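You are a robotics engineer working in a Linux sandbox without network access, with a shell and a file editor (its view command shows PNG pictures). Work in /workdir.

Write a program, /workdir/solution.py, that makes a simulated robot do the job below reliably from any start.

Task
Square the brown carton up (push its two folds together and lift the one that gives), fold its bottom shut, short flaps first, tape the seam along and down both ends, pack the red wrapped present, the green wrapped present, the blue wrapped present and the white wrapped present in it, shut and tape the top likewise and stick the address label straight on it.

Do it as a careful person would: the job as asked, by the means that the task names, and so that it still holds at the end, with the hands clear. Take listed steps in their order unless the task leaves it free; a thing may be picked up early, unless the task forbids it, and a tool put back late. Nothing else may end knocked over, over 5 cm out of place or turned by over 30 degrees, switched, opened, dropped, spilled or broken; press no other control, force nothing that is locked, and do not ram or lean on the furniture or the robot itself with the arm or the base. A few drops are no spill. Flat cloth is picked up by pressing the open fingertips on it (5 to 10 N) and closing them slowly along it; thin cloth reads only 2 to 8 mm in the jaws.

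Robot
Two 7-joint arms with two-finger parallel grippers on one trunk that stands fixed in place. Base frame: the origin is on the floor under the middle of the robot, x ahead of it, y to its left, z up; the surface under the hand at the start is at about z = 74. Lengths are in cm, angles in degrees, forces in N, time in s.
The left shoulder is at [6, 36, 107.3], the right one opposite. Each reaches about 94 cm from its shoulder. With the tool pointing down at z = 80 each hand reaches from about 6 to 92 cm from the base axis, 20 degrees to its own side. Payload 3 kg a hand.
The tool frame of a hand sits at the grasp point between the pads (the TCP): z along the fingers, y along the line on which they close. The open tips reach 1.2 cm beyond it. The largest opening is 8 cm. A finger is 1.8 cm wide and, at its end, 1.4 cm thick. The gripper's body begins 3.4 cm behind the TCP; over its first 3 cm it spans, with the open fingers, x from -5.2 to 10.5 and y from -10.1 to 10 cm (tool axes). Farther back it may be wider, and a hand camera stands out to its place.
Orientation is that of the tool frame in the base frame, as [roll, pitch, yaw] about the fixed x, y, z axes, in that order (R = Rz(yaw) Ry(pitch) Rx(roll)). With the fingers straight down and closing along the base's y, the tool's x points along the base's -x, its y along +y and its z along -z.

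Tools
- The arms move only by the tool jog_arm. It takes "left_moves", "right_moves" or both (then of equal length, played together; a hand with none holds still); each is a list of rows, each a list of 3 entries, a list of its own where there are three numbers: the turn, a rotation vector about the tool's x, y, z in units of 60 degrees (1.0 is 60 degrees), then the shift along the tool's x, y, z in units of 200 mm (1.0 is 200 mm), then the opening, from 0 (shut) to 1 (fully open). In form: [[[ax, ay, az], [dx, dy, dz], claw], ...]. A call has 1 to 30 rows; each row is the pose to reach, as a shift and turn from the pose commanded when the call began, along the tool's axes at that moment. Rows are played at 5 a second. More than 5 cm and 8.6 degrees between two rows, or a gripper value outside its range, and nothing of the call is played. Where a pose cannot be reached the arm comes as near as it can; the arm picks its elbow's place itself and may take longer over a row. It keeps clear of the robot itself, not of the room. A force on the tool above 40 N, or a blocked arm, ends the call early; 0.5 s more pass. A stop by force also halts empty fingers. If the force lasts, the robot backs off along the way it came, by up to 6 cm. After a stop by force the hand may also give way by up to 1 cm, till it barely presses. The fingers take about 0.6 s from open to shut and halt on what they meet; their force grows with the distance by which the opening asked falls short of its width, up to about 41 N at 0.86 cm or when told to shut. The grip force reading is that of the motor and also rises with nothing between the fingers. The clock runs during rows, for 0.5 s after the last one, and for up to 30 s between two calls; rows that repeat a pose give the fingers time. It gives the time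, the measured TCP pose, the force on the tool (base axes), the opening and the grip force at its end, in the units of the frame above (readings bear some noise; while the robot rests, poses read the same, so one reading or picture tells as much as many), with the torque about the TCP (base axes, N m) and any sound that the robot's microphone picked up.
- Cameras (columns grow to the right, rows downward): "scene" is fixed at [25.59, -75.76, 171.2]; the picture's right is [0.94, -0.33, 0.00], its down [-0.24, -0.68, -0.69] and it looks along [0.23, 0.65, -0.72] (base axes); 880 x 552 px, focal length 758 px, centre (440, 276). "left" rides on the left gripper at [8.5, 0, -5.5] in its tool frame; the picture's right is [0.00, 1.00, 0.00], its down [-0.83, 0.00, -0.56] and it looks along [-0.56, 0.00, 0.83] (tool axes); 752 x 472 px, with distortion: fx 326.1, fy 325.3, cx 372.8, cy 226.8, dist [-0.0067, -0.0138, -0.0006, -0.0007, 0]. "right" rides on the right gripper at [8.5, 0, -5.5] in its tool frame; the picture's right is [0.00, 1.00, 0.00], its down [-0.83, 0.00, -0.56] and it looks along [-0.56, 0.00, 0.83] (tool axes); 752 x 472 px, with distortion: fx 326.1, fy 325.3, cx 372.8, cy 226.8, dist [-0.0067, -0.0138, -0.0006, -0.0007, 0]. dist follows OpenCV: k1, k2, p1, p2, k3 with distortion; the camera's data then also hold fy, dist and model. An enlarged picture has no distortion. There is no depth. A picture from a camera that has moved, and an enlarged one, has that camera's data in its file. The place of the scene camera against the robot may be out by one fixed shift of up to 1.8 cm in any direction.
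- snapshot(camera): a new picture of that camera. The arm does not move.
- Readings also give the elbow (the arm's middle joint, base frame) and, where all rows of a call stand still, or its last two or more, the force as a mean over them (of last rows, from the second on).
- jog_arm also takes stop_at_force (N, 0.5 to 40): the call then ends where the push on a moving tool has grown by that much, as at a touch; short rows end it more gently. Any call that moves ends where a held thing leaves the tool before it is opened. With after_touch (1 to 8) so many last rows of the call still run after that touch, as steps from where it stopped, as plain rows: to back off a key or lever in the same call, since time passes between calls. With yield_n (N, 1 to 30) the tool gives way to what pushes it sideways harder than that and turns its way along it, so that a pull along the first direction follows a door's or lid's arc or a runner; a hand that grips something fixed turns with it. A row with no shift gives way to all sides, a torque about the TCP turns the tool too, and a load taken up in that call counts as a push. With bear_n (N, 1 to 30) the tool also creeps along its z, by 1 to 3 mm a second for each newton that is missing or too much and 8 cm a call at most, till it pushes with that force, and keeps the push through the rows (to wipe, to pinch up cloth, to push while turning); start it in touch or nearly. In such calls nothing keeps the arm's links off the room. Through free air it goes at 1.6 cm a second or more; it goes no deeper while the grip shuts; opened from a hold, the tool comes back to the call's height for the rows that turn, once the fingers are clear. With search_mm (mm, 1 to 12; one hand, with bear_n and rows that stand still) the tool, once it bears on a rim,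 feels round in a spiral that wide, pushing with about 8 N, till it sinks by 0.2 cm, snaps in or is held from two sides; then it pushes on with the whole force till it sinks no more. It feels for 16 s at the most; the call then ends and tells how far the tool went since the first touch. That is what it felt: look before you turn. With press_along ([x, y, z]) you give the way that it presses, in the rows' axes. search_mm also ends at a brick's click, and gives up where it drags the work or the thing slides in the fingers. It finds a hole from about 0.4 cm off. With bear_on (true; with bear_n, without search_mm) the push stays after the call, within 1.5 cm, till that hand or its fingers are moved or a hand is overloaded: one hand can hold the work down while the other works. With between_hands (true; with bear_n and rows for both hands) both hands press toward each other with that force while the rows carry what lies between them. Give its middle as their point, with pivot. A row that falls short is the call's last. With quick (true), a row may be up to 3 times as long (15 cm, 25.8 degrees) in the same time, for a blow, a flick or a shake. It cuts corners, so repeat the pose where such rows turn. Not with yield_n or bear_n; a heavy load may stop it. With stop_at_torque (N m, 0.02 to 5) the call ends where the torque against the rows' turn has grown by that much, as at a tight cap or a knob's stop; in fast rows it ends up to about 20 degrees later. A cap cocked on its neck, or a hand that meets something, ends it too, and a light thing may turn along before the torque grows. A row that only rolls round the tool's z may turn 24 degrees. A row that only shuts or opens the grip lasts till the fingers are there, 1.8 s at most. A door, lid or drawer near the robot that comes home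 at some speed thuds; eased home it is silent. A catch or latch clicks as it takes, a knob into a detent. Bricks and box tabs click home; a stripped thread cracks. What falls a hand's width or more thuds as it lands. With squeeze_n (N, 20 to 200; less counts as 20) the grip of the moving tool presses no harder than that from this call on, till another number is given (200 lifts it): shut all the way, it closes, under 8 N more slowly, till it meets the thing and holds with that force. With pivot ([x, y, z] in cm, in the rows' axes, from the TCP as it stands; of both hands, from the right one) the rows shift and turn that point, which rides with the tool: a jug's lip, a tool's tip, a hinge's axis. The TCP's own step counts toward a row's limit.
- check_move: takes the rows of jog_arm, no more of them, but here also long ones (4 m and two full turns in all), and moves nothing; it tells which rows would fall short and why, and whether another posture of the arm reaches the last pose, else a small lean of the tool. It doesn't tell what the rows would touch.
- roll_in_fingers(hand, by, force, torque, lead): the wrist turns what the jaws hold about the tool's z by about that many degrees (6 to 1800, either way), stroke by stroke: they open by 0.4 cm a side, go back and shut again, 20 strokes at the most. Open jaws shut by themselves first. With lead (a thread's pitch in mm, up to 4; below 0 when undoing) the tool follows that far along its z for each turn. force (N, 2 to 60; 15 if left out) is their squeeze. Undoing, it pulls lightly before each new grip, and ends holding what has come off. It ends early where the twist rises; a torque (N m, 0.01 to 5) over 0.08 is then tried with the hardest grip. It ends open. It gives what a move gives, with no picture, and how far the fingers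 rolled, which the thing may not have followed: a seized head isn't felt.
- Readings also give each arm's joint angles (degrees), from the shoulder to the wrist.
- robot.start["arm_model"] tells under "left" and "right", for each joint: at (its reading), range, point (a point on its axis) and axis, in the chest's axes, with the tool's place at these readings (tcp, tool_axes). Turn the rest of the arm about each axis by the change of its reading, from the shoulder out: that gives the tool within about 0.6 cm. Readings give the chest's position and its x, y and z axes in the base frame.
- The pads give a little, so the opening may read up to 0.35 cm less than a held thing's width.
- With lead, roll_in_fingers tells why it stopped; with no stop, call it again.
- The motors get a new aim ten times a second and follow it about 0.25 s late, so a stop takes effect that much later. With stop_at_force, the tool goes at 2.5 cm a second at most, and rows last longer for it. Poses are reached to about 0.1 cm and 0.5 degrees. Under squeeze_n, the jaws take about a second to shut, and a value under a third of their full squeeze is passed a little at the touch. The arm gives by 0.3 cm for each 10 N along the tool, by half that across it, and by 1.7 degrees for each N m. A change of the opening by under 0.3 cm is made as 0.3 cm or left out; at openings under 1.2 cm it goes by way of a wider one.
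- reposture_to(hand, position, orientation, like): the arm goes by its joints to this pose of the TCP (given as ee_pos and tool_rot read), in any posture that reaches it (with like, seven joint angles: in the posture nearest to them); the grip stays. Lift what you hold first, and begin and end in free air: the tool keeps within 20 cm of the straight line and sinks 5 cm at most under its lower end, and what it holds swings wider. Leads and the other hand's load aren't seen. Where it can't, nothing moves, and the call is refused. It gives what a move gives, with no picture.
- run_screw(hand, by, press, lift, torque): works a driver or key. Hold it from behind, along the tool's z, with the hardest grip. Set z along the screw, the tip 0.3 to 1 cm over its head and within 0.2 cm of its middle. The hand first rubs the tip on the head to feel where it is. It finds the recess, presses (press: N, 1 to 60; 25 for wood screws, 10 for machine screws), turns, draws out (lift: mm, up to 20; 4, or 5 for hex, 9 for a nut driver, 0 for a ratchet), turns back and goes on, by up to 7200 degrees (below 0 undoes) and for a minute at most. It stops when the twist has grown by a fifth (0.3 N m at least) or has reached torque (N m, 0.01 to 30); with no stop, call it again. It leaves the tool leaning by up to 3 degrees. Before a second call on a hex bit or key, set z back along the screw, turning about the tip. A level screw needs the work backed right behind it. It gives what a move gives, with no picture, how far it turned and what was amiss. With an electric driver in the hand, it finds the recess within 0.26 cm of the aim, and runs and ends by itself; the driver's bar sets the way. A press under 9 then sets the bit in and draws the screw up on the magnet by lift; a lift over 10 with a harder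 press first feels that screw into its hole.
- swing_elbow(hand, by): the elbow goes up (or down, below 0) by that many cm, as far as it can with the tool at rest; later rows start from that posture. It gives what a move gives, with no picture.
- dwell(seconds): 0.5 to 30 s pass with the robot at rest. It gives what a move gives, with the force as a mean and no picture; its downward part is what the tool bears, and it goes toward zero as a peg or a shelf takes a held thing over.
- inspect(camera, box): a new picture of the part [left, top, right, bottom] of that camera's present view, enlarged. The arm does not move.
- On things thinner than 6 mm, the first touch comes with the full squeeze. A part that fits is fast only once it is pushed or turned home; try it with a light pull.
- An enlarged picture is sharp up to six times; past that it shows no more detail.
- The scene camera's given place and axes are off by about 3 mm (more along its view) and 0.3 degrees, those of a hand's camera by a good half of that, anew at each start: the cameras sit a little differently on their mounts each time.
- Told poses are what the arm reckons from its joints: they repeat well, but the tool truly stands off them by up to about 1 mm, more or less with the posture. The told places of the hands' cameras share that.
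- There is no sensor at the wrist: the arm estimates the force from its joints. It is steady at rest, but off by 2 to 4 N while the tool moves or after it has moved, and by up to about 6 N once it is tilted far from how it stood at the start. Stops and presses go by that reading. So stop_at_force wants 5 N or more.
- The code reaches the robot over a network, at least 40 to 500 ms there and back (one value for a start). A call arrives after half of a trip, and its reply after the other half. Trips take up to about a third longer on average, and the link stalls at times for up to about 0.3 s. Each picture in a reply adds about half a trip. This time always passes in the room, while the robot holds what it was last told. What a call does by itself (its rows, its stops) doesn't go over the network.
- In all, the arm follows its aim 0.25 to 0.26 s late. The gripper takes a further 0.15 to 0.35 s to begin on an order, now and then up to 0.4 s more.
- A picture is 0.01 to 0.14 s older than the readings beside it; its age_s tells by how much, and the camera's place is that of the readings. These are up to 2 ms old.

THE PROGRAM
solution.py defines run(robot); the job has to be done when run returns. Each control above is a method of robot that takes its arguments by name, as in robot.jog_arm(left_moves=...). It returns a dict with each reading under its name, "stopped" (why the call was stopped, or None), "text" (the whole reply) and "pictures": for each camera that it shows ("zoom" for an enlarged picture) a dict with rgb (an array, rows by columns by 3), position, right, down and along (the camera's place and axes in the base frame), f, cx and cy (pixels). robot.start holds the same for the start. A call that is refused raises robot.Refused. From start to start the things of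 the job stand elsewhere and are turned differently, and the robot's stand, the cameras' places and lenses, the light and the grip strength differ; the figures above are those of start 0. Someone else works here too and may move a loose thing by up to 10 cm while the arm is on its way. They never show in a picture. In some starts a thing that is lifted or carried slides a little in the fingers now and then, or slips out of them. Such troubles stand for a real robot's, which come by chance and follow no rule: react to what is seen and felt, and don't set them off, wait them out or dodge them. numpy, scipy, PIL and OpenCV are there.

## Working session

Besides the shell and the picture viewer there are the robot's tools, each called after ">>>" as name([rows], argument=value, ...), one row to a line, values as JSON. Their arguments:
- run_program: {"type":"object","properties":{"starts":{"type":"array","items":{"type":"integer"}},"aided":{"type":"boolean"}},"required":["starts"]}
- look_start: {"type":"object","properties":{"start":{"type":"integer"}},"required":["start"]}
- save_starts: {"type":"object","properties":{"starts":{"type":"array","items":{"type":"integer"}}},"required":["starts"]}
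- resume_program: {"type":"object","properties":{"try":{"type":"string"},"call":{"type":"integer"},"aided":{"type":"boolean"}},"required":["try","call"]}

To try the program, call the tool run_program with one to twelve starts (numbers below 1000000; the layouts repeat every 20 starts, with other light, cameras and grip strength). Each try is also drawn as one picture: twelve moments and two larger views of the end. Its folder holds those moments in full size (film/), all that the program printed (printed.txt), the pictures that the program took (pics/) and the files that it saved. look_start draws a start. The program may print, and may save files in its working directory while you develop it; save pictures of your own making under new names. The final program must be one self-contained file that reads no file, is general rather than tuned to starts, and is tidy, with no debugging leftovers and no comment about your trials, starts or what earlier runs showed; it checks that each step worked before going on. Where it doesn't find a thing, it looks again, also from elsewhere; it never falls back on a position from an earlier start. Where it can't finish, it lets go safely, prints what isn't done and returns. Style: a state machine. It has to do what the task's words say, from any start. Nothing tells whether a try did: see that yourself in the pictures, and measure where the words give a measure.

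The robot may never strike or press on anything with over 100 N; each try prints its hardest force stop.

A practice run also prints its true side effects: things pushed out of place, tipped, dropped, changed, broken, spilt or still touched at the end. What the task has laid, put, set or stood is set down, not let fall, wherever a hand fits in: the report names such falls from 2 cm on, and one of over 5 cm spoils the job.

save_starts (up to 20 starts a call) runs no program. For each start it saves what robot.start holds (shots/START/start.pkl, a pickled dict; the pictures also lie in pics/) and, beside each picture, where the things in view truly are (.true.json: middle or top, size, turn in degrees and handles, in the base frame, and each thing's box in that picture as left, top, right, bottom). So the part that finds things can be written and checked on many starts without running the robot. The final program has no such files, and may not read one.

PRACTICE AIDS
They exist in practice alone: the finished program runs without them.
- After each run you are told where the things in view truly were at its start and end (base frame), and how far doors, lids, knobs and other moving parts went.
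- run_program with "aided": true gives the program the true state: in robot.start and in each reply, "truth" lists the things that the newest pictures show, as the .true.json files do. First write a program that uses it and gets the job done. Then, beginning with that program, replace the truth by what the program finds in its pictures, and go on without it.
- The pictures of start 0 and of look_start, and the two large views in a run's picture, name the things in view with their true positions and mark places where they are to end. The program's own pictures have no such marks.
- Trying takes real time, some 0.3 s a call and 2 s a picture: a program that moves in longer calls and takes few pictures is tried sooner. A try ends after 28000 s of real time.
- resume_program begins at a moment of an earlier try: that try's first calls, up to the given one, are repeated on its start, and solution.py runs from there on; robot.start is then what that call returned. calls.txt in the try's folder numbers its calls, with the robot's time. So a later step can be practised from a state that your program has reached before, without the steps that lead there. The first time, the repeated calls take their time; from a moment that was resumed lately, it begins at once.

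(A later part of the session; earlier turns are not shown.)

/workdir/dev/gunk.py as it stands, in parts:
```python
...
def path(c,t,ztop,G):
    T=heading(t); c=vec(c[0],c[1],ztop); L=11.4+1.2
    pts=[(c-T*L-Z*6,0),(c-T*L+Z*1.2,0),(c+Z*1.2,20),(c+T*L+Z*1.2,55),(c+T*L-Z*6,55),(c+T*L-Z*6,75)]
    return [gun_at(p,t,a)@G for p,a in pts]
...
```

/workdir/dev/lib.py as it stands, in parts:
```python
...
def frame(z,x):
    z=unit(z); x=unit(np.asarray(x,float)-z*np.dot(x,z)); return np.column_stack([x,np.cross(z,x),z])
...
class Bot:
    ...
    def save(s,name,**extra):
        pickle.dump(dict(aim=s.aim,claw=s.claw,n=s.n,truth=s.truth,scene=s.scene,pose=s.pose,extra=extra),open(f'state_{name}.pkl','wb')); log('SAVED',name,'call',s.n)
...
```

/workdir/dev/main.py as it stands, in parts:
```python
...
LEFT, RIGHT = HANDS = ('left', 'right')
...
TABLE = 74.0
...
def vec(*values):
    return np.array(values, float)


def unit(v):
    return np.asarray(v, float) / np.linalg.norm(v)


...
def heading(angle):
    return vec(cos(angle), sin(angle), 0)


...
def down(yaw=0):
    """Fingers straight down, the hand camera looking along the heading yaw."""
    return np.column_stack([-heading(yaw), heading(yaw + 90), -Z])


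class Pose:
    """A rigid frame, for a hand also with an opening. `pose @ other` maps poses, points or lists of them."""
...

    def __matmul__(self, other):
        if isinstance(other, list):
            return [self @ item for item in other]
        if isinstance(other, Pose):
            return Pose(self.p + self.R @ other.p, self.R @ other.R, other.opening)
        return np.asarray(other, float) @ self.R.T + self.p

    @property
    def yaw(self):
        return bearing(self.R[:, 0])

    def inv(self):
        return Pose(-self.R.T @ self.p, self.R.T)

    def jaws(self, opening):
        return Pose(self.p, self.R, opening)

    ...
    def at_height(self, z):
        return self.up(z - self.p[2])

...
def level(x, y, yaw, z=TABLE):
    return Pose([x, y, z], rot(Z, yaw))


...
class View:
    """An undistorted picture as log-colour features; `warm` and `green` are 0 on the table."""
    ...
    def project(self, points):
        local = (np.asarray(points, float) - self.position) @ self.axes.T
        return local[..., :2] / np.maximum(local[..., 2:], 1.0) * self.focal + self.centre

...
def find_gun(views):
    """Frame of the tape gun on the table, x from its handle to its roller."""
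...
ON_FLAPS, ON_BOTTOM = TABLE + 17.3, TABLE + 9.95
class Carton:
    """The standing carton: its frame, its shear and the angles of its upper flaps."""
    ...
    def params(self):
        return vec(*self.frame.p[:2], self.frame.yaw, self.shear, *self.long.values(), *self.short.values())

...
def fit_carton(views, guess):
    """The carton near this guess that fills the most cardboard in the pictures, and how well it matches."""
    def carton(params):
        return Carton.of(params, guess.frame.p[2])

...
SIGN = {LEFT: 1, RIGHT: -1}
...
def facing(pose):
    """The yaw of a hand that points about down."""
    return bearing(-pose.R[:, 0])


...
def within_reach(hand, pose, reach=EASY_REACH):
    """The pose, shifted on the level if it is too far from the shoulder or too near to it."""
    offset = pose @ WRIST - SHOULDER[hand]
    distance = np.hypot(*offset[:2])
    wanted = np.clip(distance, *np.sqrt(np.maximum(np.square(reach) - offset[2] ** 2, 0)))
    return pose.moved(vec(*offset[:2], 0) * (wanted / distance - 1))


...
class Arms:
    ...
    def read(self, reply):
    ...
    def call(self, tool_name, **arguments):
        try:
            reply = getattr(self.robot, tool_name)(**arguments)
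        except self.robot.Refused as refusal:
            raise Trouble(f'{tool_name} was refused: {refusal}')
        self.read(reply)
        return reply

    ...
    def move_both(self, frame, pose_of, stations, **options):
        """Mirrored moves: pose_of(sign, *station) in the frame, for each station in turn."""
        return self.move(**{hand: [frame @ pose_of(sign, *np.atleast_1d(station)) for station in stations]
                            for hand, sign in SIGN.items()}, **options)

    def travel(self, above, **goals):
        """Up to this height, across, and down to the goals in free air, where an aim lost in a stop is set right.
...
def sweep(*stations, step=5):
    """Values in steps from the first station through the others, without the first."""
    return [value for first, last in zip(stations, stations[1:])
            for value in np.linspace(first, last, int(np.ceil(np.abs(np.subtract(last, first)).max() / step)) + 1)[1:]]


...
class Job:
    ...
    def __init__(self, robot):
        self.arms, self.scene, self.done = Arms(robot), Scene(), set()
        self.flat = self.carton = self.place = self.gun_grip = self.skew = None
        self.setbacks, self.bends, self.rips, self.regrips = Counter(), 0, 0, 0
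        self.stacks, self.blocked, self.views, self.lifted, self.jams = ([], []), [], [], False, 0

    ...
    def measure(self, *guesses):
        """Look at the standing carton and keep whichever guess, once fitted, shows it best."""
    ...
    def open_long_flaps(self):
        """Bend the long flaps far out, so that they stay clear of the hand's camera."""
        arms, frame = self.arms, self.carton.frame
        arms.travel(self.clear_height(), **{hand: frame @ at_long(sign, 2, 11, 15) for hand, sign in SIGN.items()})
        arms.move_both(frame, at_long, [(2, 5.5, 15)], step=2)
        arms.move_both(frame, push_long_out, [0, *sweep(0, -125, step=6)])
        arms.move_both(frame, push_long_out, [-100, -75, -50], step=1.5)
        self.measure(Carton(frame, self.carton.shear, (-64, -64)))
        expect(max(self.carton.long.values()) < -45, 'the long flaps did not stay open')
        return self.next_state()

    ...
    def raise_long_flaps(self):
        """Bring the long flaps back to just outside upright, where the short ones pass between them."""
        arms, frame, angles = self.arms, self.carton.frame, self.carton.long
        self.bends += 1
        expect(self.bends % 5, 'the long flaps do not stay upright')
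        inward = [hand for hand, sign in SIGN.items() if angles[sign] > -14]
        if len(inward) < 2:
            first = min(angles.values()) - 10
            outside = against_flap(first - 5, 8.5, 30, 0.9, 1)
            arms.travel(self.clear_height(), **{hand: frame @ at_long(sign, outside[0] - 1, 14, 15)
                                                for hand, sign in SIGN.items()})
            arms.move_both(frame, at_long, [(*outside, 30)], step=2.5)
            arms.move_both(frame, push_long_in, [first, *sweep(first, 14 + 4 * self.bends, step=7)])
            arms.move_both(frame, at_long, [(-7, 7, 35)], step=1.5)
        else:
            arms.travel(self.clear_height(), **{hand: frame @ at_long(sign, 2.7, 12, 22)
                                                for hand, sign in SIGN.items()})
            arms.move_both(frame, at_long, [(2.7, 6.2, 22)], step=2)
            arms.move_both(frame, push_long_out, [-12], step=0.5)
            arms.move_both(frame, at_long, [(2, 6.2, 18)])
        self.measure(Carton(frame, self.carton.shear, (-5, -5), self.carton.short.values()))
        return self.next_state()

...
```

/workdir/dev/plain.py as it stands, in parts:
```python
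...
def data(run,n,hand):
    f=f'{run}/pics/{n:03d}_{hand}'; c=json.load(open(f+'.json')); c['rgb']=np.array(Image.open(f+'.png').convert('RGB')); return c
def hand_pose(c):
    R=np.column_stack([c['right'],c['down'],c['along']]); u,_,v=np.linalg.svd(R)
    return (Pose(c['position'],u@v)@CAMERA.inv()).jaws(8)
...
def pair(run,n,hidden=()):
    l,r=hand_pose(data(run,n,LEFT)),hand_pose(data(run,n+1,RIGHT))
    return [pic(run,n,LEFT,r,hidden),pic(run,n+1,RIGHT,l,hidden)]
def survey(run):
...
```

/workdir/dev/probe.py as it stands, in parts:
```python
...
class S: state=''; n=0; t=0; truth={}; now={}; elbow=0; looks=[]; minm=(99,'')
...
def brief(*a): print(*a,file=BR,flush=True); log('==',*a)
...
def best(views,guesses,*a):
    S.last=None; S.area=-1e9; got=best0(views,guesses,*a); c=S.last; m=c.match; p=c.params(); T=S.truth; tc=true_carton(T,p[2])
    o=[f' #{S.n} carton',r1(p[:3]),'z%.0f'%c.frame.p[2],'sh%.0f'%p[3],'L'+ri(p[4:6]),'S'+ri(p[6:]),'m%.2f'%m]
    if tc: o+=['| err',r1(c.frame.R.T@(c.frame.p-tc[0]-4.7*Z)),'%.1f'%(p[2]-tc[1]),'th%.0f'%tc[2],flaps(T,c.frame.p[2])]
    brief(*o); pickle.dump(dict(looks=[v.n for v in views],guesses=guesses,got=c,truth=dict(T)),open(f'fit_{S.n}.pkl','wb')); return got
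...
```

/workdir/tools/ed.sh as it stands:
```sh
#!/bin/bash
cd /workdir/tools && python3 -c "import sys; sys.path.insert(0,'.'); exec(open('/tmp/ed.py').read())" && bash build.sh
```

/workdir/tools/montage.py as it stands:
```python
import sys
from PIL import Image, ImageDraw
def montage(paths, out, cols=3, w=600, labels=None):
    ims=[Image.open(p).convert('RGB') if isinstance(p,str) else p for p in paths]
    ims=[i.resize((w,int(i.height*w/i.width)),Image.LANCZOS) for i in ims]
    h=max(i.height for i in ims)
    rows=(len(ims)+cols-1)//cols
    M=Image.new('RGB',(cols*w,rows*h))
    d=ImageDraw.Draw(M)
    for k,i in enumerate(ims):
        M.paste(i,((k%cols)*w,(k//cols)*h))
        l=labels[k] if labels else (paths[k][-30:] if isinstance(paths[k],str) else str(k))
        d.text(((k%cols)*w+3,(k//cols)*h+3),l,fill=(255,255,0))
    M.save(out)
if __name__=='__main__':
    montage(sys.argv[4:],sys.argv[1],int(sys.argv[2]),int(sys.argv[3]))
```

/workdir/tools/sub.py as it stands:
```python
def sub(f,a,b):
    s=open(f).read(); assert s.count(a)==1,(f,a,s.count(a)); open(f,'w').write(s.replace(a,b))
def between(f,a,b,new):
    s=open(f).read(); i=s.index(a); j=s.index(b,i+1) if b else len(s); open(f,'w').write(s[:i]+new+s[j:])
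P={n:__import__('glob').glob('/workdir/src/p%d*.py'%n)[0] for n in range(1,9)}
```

View /workdir/view/m.png

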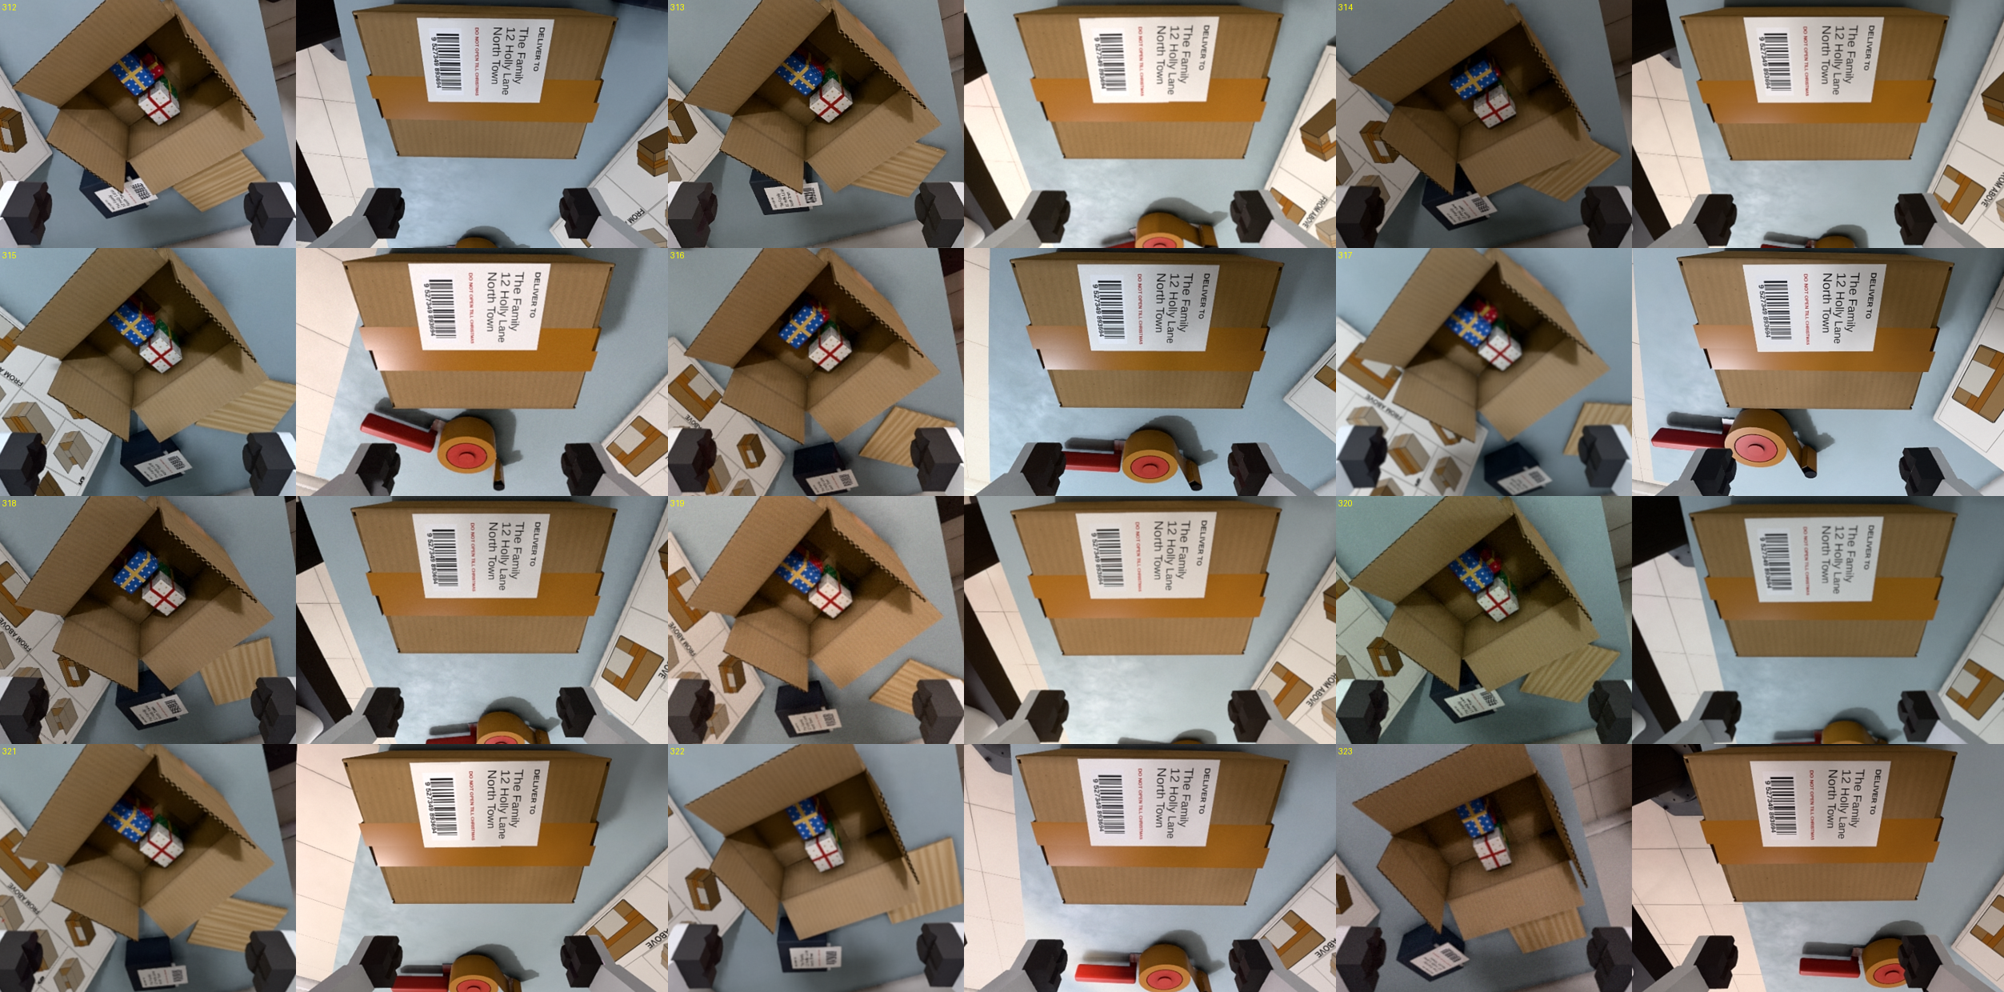

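```bash
cd /workdir; cat > /tmp/t.py <<'EOF'
import sys; sys.path.insert(0,'/workdir/dev')
from plain import *
from PIL import ImageDraw
END={312:(54.05,3.2,6),313:(53.05,6.95,3),314:(53.65,5.6,7),315:(44.6,-12.3,31),316:(50.5,-17.85,22),317:(48.4,-14.8,20),318:(52.5,2.4,0),319:(50.65,3.1,1),320:(52.8,4.75,5),321:(44.2,-9.75,27),322:(53.25,-2.65,14),323:(59.05,0.6,0)}
tiles=[]
for s,e in END.items():
    run=f'/workdir/runs/084_start{s}'; K=level(*e)
    g=survey(run).scene.gun; best=None
    fs=sorted(glob.glob(run+'/pics/*.png'))[-9:]
    for f in fs:
        n,h=f.split('/')[-1][:-4].split('_'); c=data(run,int(n),h); k=K.inv()@vec(*c['position'])
        v=View(c); uv=v.project(K@vec(11.4,0,5)); graze=unit(k-vec(11.4,0,5))[0]
        if 0<uv[0]<752 and 0<uv[1]<472 and (best is None or graze>best[0]): best=(graze,f,uv)
    print(s,'gun home',np.round(g.p[:2],1),round(g.yaw),'best view',round(best[0],2),best[1][-13:])
    u,w=best[2]; t=Image.open(best[1]).convert('RGB').crop((int(u-90),int(w-70),int(u+90),int(w+70))).resize((450,350),Image.LANCZOS); ImageDraw.Draw(t).text((3,3),str(s),fill=(255,255,0)); tiles.append(t)
im=Image.new('RGB',(450*4,350*3))
for i,t in enumerate(tiles): im.paste(t,(450*(i%4),350*(i//4)))
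im.save('/workdir/view/m.png')
EOF
python3 /tmp/t.py
```

```text
312 gun home [ 54.8 -46.4] 13 best view -0.05 /574_left.png
313 gun home [ 54.3 -32.7] 29 best view -0.03 /431_left.pngTraceback (most recent call last):
  File "/tmp/t.py", line 8, in <module>
    g=survey(run).scene.gun; best=None
      ~~~~~~^^^^^
  File "/workdir/dev/plain.py", line 26, in survey
    scene.board = find_board(views, job.taken())
                                    ~~~~~~~~~^^
  File "/workdir/dev/main.py", line 1347, in taken
    solids += gun_solids(scene.gun) + [scene.feeder @ FEEDER, scene.label @ LABEL]
                                       ~~~~~~~~~~~~~^~~~~~~~
ValueError: matmul: Input operand 0 does not have enough dimensions (has 0, gufunc core with signature (n?,k),(k,m?)->(n?,m?) requires 1)
```

View /workdir/view/m.png

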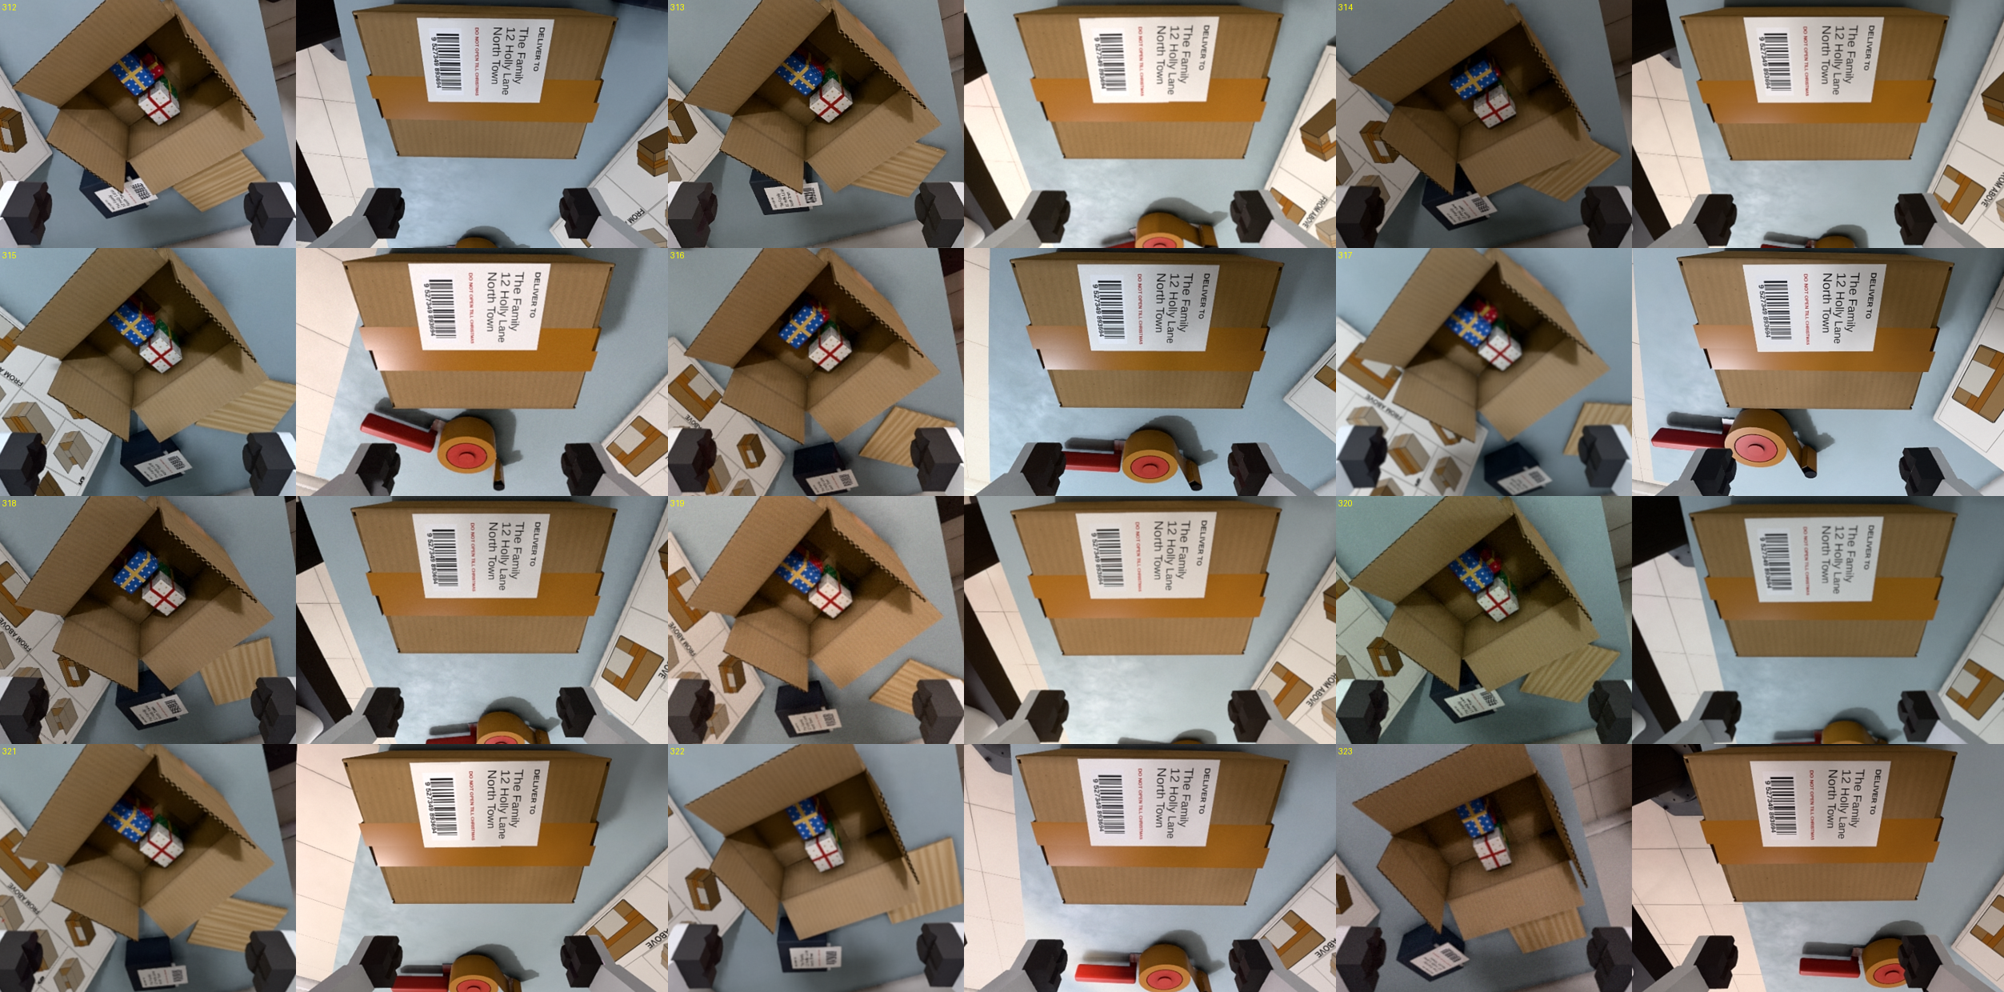

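```bash
cd /workdir; cat > /tmp/t.py <<'EOF'
import sys; sys.path.insert(0,'/workdir/dev')
from plain import *
for s in (315,321,323):
    g=find_gun(pair(f'/workdir/runs/084_start{s}',2)); print(s,np.round(g.p[:2],1),round(g.yaw))
run='/workdir/runs/084_start312'
L=sorted(int(f.split('/')[-1][:3]) for f in glob.glob(run+'/pics/*_left.png')); R=set(int(f.split('/')[-1][:3]) for f in glob.glob(run+'/pics/*_right.png'))
print(L)
for n in [m for m in L if m+1 in R and 395<m<530]:
    hp=hand_pose(data(run,n,LEFT)); c=hp.p[:2]+13*heading(hp_y:=facing(hp))[:2]
    try: k,m=fit_carton(pair(run,n),Carton(level(*c,6,ON_BOTTOM),-2,(-5,-5))); print(n,np.round(k.params()),round(m,2))
    except Exception as e: print(n,e)
EOF
python3 /tmp/t.py; python3 tools/montage.py view/m.png 2 752 runs/084_start314/pics/002_left.png runs/084_start314/pics/003_right.png
```

```text
315 [ 50.7 -34.8] 5
321 [ 55.8 -46. ] 26
323 [ 69.6 -32. ] -6
[0, 2, 8, 22, 28, 41, 47, 65, 82, 98, 112, 136, 194, 243, 246, 269, 279, 286, 289, 295, 309, 315, 318, 330, 337, 340, 353, 361, 364, 377, 385, 388, 400, 410, 419, 429, 438, 441, 451, 460, 472, 485, 498, 519, 569, 574, 590, 603]
400 [ 56.  -1.  14.  -3. -64. -68.   6.  -2.] 0.76
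410 [ 56.  -2.  14.  -3. -11.  -2.   4.  -2.] 0.83
419 [ 56.  -2.  14.  -3. -14. -10.   4.  -2.] 0.82
429 [56. -2. 14. -2. -0.  4.  4. -2.] 0.83
438 [ 56.  -2.  14.  -3. -16. -10.   4.  -2.] 0.82
441 [ 56.  -2.  14.  -3. -16. -10.   4.  -2.] 0.82
451 [56. -2. 14. -3.  8.  7.  4. -2.] 0.9
460 [56. -2. 14. -3. -6. -8.  4. -2.] 0.82
472 [ 59.   3.  -1.  -1. -22. -32.  46.  -6.] 0.36
485 [58.  6. -5. -4. 60.  5. 42. -2.] 0.33
498 [54.  3.  5. -2. -8. -0. 63. 60.] 0.73
519 [54.  4.  7. -1. 42. 43. 17.  1.] 0.65
```

View /workdir/view/m.png

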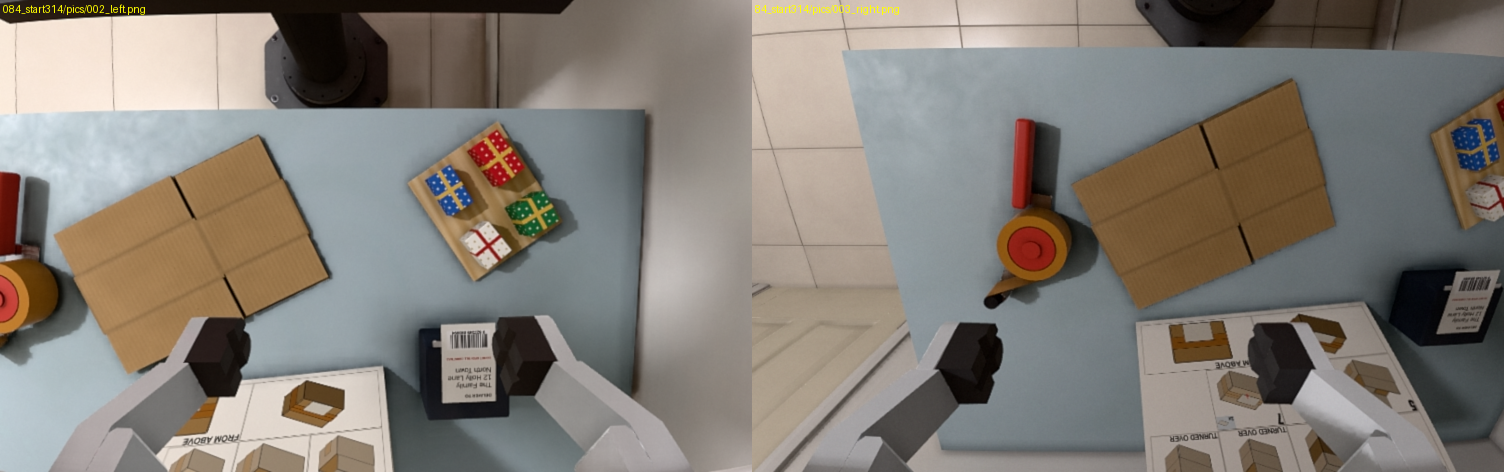

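```bash
cd /workdir; python3 - <<'EOF'
import glob,re
for run in sorted(glob.glob('/workdir/runs/07*')+glob.glob('/workdir/runs/080*')+glob.glob('/workdir/runs/06[6-9]*')):
    try: L=open(run+'/brief.txt').read().split('\n')
    except: continue
    out=[]; last=None
    for i,l in enumerate(L):
        m=re.search(r'carton .* z(\d+) .*L\[(\S+?),(\S+?)\].* th\d+ \[(\S+?),(\S+?),',l)
        if m: cur=(m.group(1),int(m.group(2)),int(m.group(3)),int(m.group(4)),int(m.group(5)))
        if m and last is not None: out.append('z%s %d,%d->%d,%d(t%d,%d)'%(last[0],last[1],last[2],*cur[1:])); last=None
        if l.startswith('>raise_long'): last=cur
    if out: print(run[-12:],' | '.join(out))
EOF
```

```text
066_start180 z84 -66,-66->-6,-6(t-6,-7)
066_start181 z84 -65,-65->-8,-4(t-10,-4)
066_start182 z84 -68,-62->-2,-8(t-5,-8) | z84 -2,-8->-10,-12(t-12,-12)
066_start183 z84 -68,-65->-4,-5(t-6,-5)
066_start184 z84 -65,-65->-6,-6(t-9,-7)
066_start185 z84 -64,-65->-6,-5(t-8,-7)
066_start186 z84 -66,-64->-5,-5(t-6,-6)
066_start187 z84 -60,-64->-2,-5(t-9,-6) | z84 -2,-5->-12,-8(t-17,-8)
066_start188 z84 -65,-66->-8,-4(t-8,-5)
066_start189 z84 -65,-66->-10,-5(t-9,-5)
066_start190 z84 -65,-60->-5,-5(t-8,-7)
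066_start191 z84 -63,-59->-4,-6(t-8,-8)
067_start192 z84 -65,-68->-6,-6(t-8,-6)
067_start193 z84 -65,-62->-6,-4(t-9,-6)
067_start194 z84 -68,-68->-10,-8(t-7,-7)
067_start195 z84 -64,-64->-8,-5(t-10,-6)
067_start196 z84 -70,-60->-5,-5(t-6,-7)
067_start197 z84 -71,-65->-5,-10(t-6,-9)
067_start198 z84 -71,-68->-8,-6(t-6,-6)
067_start199 z84 -66,-66->-5,-6(t-7,-7)
067_start201 z84 -70,-70->-4,-10(t-5,-8)
067_start206 z84 -72,-68->-10,-6(t-6,-7)
067_start208 z84 -71,-70->-6,-10(t-6,-7)
067_start209 z84 -68,-65->-4,-8(t-5,-8)
074_start192 z84 -65,-68->-10,-5(t-9,-5)
074_start194 z84 -68,-68->-8,-8(t-8,-8)
074_start195 z84 -65,-64->-6,-5(t-8,-7)
074_start196 z84 -70,-60->-4,-6(t-6,-8)
074_start201 z84 -70,-70->-5,-8(t-6,-8)
074_start242 z84 -65,-65->-8,-5(t-10,-4)
074_start246 z84 -68,-65->-5,-8(t-6,-7)
074_start248 z84 -66,-66->-8,-5(t-9,-6)
074_start251 z84 -66,-68->-6,-5(t-8,-6)
074_start258 z84 -65,-70->-8,-6(t-9,-6)
074_start259 z84 -68,-62->-5,-10(t-7,-8)
080_start261 z84 -68,-62->-4,-6(t-6,-7)
080_start266 z84 -69,-72->-10,-6(t-7,-7)
080_start268 z84 -65,-66->-6,-5(t-8,-6)
080_start269 z84 -71,-66->-5,-6(t-6,-8)
080_start271 z84 -71,76->-5,-6(t-6,-8)
080_start272 z84 -66,-64->-6,-8(t-6,-8)
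080_start275 z84 -65,-66->-5,-6(t-8,-6)
080_start276 z84 -68,-64->-4,-6(t-6,-8)
080_start277 z84 -70,-62->-5,-6(t-6,-6)
080_start278 z84 -65,-65->-5,-6(t-8,-8)
080_start279 z84 -66,-62->-4,-8(t-6,-8)
080_start297 z84 -66,-62->-4,-5(t-5,-6)
```

```bash
cd /workdir; cat > /tmp/ed.py <<'EOF'
from sub import *
sub(P[8],'''        inward = [hand for hand, sign in SIGN.items() if angles[sign] > -14]
        if len(inward) < 2:
''','''        if min(angles.values()) <= -14:
''')
sub(P[8],'''[first, *sweep(first, 14 + 4 * self.bends, step=7)])
            arms.move_both(frame, at_long, [(-7, 7, 35)], step=1.5)
''','''[first, *sweep(first, self.overbend, step=7)])
            arms.move_both(frame, at_long, [(-7, 7, 35)], step=1.5)
            self.overbend += 4
''')
sub(P[8],'''            arms.move_both(frame, at_long, [(2, 6.2, 18)])
''','''            arms.move_both(frame, at_long, [(2, 6.2, 18)])
            self.overbend = 14
''')
sub(P[8],'''        self.measure(Carton(frame, self.carton.shear, (-64, -64)))
''','''        self.overbend = 18
        self.measure(Carton(frame, self.carton.shear, (-64, -64)))
''')
between(P[8],'''        self.flat = self.carton = self.place''','''    @property
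    def end''','''        self.flat = self.carton = self.place = None  # the carton flat, standing, and where it is to be taped
        self.views = []  # the pictures in which the standing carton was last seen
        self.overbend = 18  # how far past upright the long flaps are pushed so that they stay upright
        self.gun_grip, self.rips = None, 0  # the hand in the gun's frame; rips heard on the walls, until checked
        self.stacks, self.blocked = ([], []), []  # heights of the packed presents; grasps that met something
        self.lifted, self.jams = False, 0  # of the present that is being packed
        self.skew = None  # of the hand against the label
        self.setbacks, self.bends, self.regrips = Counter(), 0, 0

''')
EOF
tools/ed.sh; cd dev; python3 mock.py | tail -1; cd ..; cat > dev/stub_far.py <<'EOF'
import sys; sys.path.insert(0,'/workdir/dev')
import probe
from main import *
from PIL import Image
def run(robot):
    probe.run(robot,stop=lambda name,job: name=='look_again' and sum(job.setbacks.values())>20)
    job=probe.S.job
    if 'stick the label on' in job.done:
        try:
            K=job.carton.frame.at_height(TABLE); a=job.arms
            a.travel(112,right=within_reach(RIGHT,K@Pose([10,-16,38],down(90),8),(36,75)))
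            a.travel(112,right=within_reach(RIGHT,Pose((K@vec(17,-5,36)),down(160),8),(36,75)))
            v=a.call('snapshot',camera=RIGHT)['pictures'][RIGHT]; u,w=View(v).project(K@vec(11.4,0,5))
            Image.fromarray(np.asarray(v['rgb'],np.uint8)).crop((int(u-110),int(w-80),int(u+110),int(w+80))).save('far_wall.png')
        except Exception as e: probe.brief('far wall',e)
EOF
cp dev/stub_far.py solution.py
```

```text
{'stick the label on', 'tape the bottom', 'pack the green present', 'pack the white present', 'tape the top', 'pack the blue present', 'fold the bottom', 'square the carton', 'put the tape gun back', 'fold the top', 'pack the red present'} 358 744.8000000000002
```

>>> run_program(starts=[324,325,326,327,328,329,330,331,335,336,337,341], aided=true)

```text
start 324: the program ran to its end; ended at 962 s after 459 calls; force stops 1, the hardest at 40 N; side effects: none; picture: runs/085_start324/film.png
truly, at the start (base frame, cm): brown carton middle [57.1, -10.7, 74.2], turned -75.0 degrees; wrapped present middle [45.0, 24.7, 76.5], turned -9.0 degrees; brown carton inside top [52.8, -11.8, 81.8], turned -75.0 degrees; wrapped present middle [54.8, 22.6, 76.7], turned -16.0 degrees; wrapped present middle [43.3, 16.4, 76.2], turned -14.0 degrees; wrapped present middle [53.1, 14.4, 76.4], turned -7.0 degrees; address label middle [73.9, 22.5, 81.5], turned -91.0 degrees; present board middle [49.1, 19.5, 74.4], turned -12.0 degrees; brown carton back wall middle [60.9, -25.1, 75.1], turned to 178.0 degrees (shut 90.0, open 0.0); brown carton back bottom flap middle [52.4, -27.4, 75.1], turned to 0.0 degrees (shut 90.0, open 0.0); brown carton right wall middle [61.8, -28.6, 74.4], turned to 2.0 degrees (shut 90.0, open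 0.0); brown carton front bottom flap middle [48.5, -12.9, 74.2], turned to 0.0 degrees (shut 90.0, open 0.0); brown carton right bottom flap middle [53.6, -30.7, 74.4], turned to -0.0 degrees (shut 90.0, open 0.0); brown carton left wall middle [56.2, -7.3, 74.8], turned to 2.0 degrees (shut 90.0, open 0.0); label feeder middle [76.5, 22.5, 77.7], turned -91.0 degrees; brown carton left bottom flap middle [48.0, -9.4, 74.8], turned to 0.0 degrees (shut 90.0, open 0.0)
truly, at the end (base frame, cm): brown carton middle [45.9, -7.9, 79.2], turned 24.0 degrees; address label middle [47.7, -11.7, 84.5], turned -64.0 degrees; brown carton front top flap middle [47.5, -11.4, 84.3], turned to 90.3 degrees (shut 90.0, open 0.0); brown carton right top flap middle [56.2, -11.9, 83.9], turned to 90.0 degrees (shut 90.0, open 0.0); brown carton back top flap middle [51.3, -18.2, 84.3], turned to 90.2 degrees (shut 90.0, open 0.0); brown carton left top flap middle [42.6, -17.7, 83.9], turned to 90.0 degrees (shut 90.0, open 0.0); brown carton right wall middle [59.6, -10.2, 79.2], turned to 87.5 degrees (shut 90.0, open 0.0); brown carton back wall middle [52.9, -21.6, 79.2], turned to 92.5 degrees (shut 90.0, open 0.0); carton leaflet middle [90.8, -13.5, 87.3], turned -89.0 degrees; brown carton left wall middle [39.2, -19.4, 79.2], turned to 87.5 degrees (shut 90.0, open 0.0); present board middle [49.1, 19.5, 74.4], turned -12.0 degrees
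truly, parts that move: brown carton back wall turns from 90 (shut) to 0 (open) degrees: 178 at the start, 45 to 178 on the way, 92.5 at the end; brown carton back bottom flap turns from 90 (shut) to 0 (open) degrees: 0 at the start, -16 to 90.3 on the way, 90 at the end; brown carton right wall turns from 90 (shut) to 0 (open) degrees: 2 at the start, 2 to 135 on the way, 87.5 at the end; brown carton front bottom flap turns from 90 (shut) to 0 (open) degrees: 0 at the start, -4 to 90.3 on the way, 90 at the end; brown carton right bottom flap turns from 90 (shut) to 0 (open) degrees: -0 at the start, -0 to 118.7 on the way, 89.7 at the end; brown carton left wall turns from 90 (shut) to 0 (open) degrees: 2 at the start, 2 to 135 on the way, 87.5 at the end; brown carton left bottom flap turns from 90 (shut) to 0 (open) degrees: 0 at the start, 0 to 118.8 on the way, 89.7 at the end; brown carton back top flap turns from 90 (shut) to 0 (open) degrees: 0 at the start, -124.2 to 90.3 on the way, 90.2 at the end
square: stopped in row 14 (right hand): the force on the tool passed its limit at 40 N (the readings are from after the stop)
square: the carton did not open
pack: the white present lay too close to the carton
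All done.

start 325: the program ran to its end; ended at 831 s after 423 calls; force stops 0; side effects: none; picture: runs/085_start325/film.png
truly, at the start (base frame, cm): brown carton middle [52.6, -7.0, 74.2], turned -71.0 degrees; wrapped present middle [53.8, 29.3, 76.5], turned -63.0 degrees; brown carton inside top [48.4, -8.4, 81.8], turned -71.0 degrees; wrapped present middle [57.9, 20.2, 76.7], turned -70.0 degrees; wrapped present middle [46.1, 25.9, 76.2], turned -68.0 degrees; wrapped present middle [50.2, 16.8, 76.4], turned -61.0 degrees; address label middle [71.0, 25.5, 81.5], turned -76.0 degrees; present board middle [52.0, 23.0, 74.4], turned -66.0 degrees; brown carton back wall middle [57.5, -21.1, 75.1], turned to 178.0 degrees (shut 90.0, open 0.0); brown carton back bottom flap middle [49.1, -24.0, 75.1], turned to 0.0 degrees (shut 90.0, open 0.0); brown carton right wall middle [58.7, -24.5, 74.4], turned to 2.0 degrees (shut 90.0, open 0.0); brown carton right bottom flap middle [50.7, -27.2, 74.4], turned to -0.0 degrees (shut 90.0, open 0.0); brown carton back top flap middle [65.9, -18.2, 75.1], turned to 0.0 degrees (shut 90.0, open 0.0); brown carton right top flap middle [66.7, -21.7, 74.4], turned to -0.0 degrees (shut 90.0, open 0.0); brown carton front bottom flap middle [44.2, -9.9, 74.2], turned to 0.0 degrees (shut 90.0, open 0.0); brown carton left wall middle [51.5, -3.7, 74.8], turned to 2.0 degrees (shut 90.0, open 0.0)
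truly, at the end (base frame, cm): brown carton middle [44.9, -1.3, 79.2], turned 25.0 degrees; address label middle [46.6, -4.8, 84.5], turned -65.0 degrees; brown carton front top flap middle [46.5, -4.7, 84.3], turned to 90.3 degrees (shut 90.0, open 0.0); brown carton back top flap middle [50.4, -11.4, 84.3], turned to 90.0 degrees (shut 90.0, open 0.0); brown carton left top flap middle [41.8, -11.1, 83.9], turned to 90.0 degrees (shut 90.0, open 0.0); brown carton right top flap middle [55.2, -5.1, 83.9], turned to 90.0 degrees (shut 90.0, open 0.0); brown carton back wall middle [52.1, -14.9, 79.2], turned to 92.6 degrees (shut 90.0, open 0.0); brown carton left wall middle [38.4, -12.9, 79.2], turned to 87.4 degrees (shut 90.0, open 0.0); brown carton right wall middle [58.6, -3.3, 79.2], turned to 87.4 degrees (shut 90.0, open 0.0); carton leaflet middle [88.4, -8.4, 87.3], turned -98.0 degrees
truly, parts that move: brown carton back wall turns from 90 (shut) to 0 (open) degrees: 178 at the start, 45 to 178 on the way, 92.6 at the end; brown carton back bottom flap turns from 90 (shut) to 0 (open) degrees: 0 at the start, -15.1 to 90.3 on the way, 90 at the end; brown carton right wall turns from 90 (shut) to 0 (open) degrees: 2 at the start, 2 to 135 on the way, 87.4 at the end; brown carton right bottom flap turns from 90 (shut) to 0 (open) degrees: -0 at the start, -0 to 121 on the way, 89.7 at the end; brown carton back top flap turns from 90 (shut) to 0 (open) degrees: 0 at the start, -125.6 to 90.3 on the way, 90 at the end; brown carton right top flap turns from 90 (shut) to 0 (open) degrees: -0 at the start, -0 to 118 on the way, 90 at the end; brown carton front bottom flap turns from 90 (shut) to 0 (open) degrees: 0 at the start, -5.5 to 90.3 on the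 way, 90 at the end; brown carton left wall turns from 90 (shut) to 0 (open) degrees: 2 at the start, 2 to 135 on the way, 87.4 at the end
All done.

start 326: the program ran to its end; ended at 904 s after 442 calls; force stops 0; side effects: none; picture: runs/085_start326/film.png
truly, at the start (base frame, cm): brown carton middle [47.6, -9.4, 74.2], turned -63.0 degrees; wrapped present middle [37.7, 16.5, 76.5], turned 97.0 degrees; brown carton inside top [43.7, -11.4, 81.8], turned -63.0 degrees; wrapped present middle [36.9, 26.4, 76.7], turned 90.0 degrees; wrapped present middle [46.1, 17.1, 76.2], turned 92.0 degrees; wrapped present middle [45.3, 27.0, 76.4], turned 99.0 degrees; address label middle [65.1, 25.3, 81.5], turned -78.0 degrees; brown carton back top flap middle [62.4, -18.6, 75.1], turned to 0.0 degrees (shut 90.0, open 0.0); brown carton back wall middle [54.6, -22.7, 75.1], turned to 178.0 degrees (shut 90.0, open 0.0); brown carton front top flap middle [55.5, -5.3, 74.2], turned to 0.0 degrees (shut 90.0, open 0.0); brown carton right top flap middle [63.7, -21.9, 74.4], turned to -0.0 degrees (shut 90.0, open 0.0); brown carton left top flap middle [53.6, -2.3, 74.8], turned to 0.0 degrees (shut 90.0, open 0.0); brown carton right wall middle [56.2, -25.8, 74.4], turned to 2.0 degrees (shut 90.0, open 0.0); brown carton left wall middle [46.0, -6.3, 74.8], turned to 2.0 degrees (shut 90.0, open 0.0); brown carton back bottom flap middle [46.7, -26.8, 75.1], turned to 0.0 degrees (shut 90.0, open 0.0); carton leaflet middle [85.0, -6.3, 87.3], turned -88.0 degrees
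truly, at the end (base frame, cm): brown carton middle [50.9, -14.5, 79.2], turned 13.0 degrees; address label middle [51.7, -18.2, 84.5], turned -77.0 degrees; brown carton right top flap middle [60.1, -20.4, 83.9], turned to 90.0 degrees (shut 90.0, open 0.0); brown carton front top flap middle [51.7, -18.2, 84.3], turned to 90.3 degrees (shut 90.0, open 0.0); brown carton back top flap middle [54.0, -25.6, 84.3], turned to 90.0 degrees (shut 90.0, open 0.0); brown carton right wall middle [63.8, -19.5, 79.2], turned to 87.4 degrees (shut 90.0, open 0.0); brown carton left top flap middle [45.6, -23.3, 83.9], turned to 90.0 degrees (shut 90.0, open 0.0); brown carton back wall middle [54.8, -29.3, 79.2], turned to 92.6 degrees (shut 90.0, open 0.0); carton leaflet middle [85.0, -6.3, 87.3], turned -88.0 degrees; brown carton left wall middle [41.9, -24.3, 79.2], turned to 87.4 degrees (shut 90.0, open 0.0); red tape gun middle [57.6, -46.1, 76.9], turned 25.0 degrees; present board middle [41.5, 21.8, 74.4], turned 94.0 degrees; label feeder middle [67.7, 25.8, 77.7], turned -78.0 degrees
truly, parts that move: brown carton back top flap turns from 90 (shut) to 0 (open) degrees: 0 at the start, -125.7 to 90.3 on the way, 90 at the end; brown carton back wall turns from 90 (shut) to 0 (open) degrees: 178 at the start, 45.1 to 178 on the way, 92.6 at the end; brown carton front top flap turns from 90 (shut) to 0 (open) degrees: 0 at the start, -125.5 to 90.3 on the way, 90.3 at the end; brown carton right top flap turns from 90 (shut) to 0 (open) degrees: -0 at the start, -0 to 118.3 on the way, 90 at the end; brown carton left top flap turns from 90 (shut) to 0 (open) degrees: 0 at the start, -0.7 to 120.1 on the way, 90 at the end; brown carton right wall turns from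 90 (shut) to 0 (open) degrees: 2 at the start, 2 to 134.9 on the way, 87.4 at the end; brown carton left wall turns from 90 (shut) to 0 (open) degrees: 2 at the start, 2 to 134.9 on the way, 87.4 at the end; brown carton back bottom flap turns from 90 (shut) to 0 (open) degrees: 0 at the start, -18.2 to 90.3 on the way, 90 at the end
tape: the tape did not stick to the wall
All done.

start 327: the program ran to its end; ended at 973 s after 483 calls; force stops 0; side effects: none; picture: runs/085_start327/film.png
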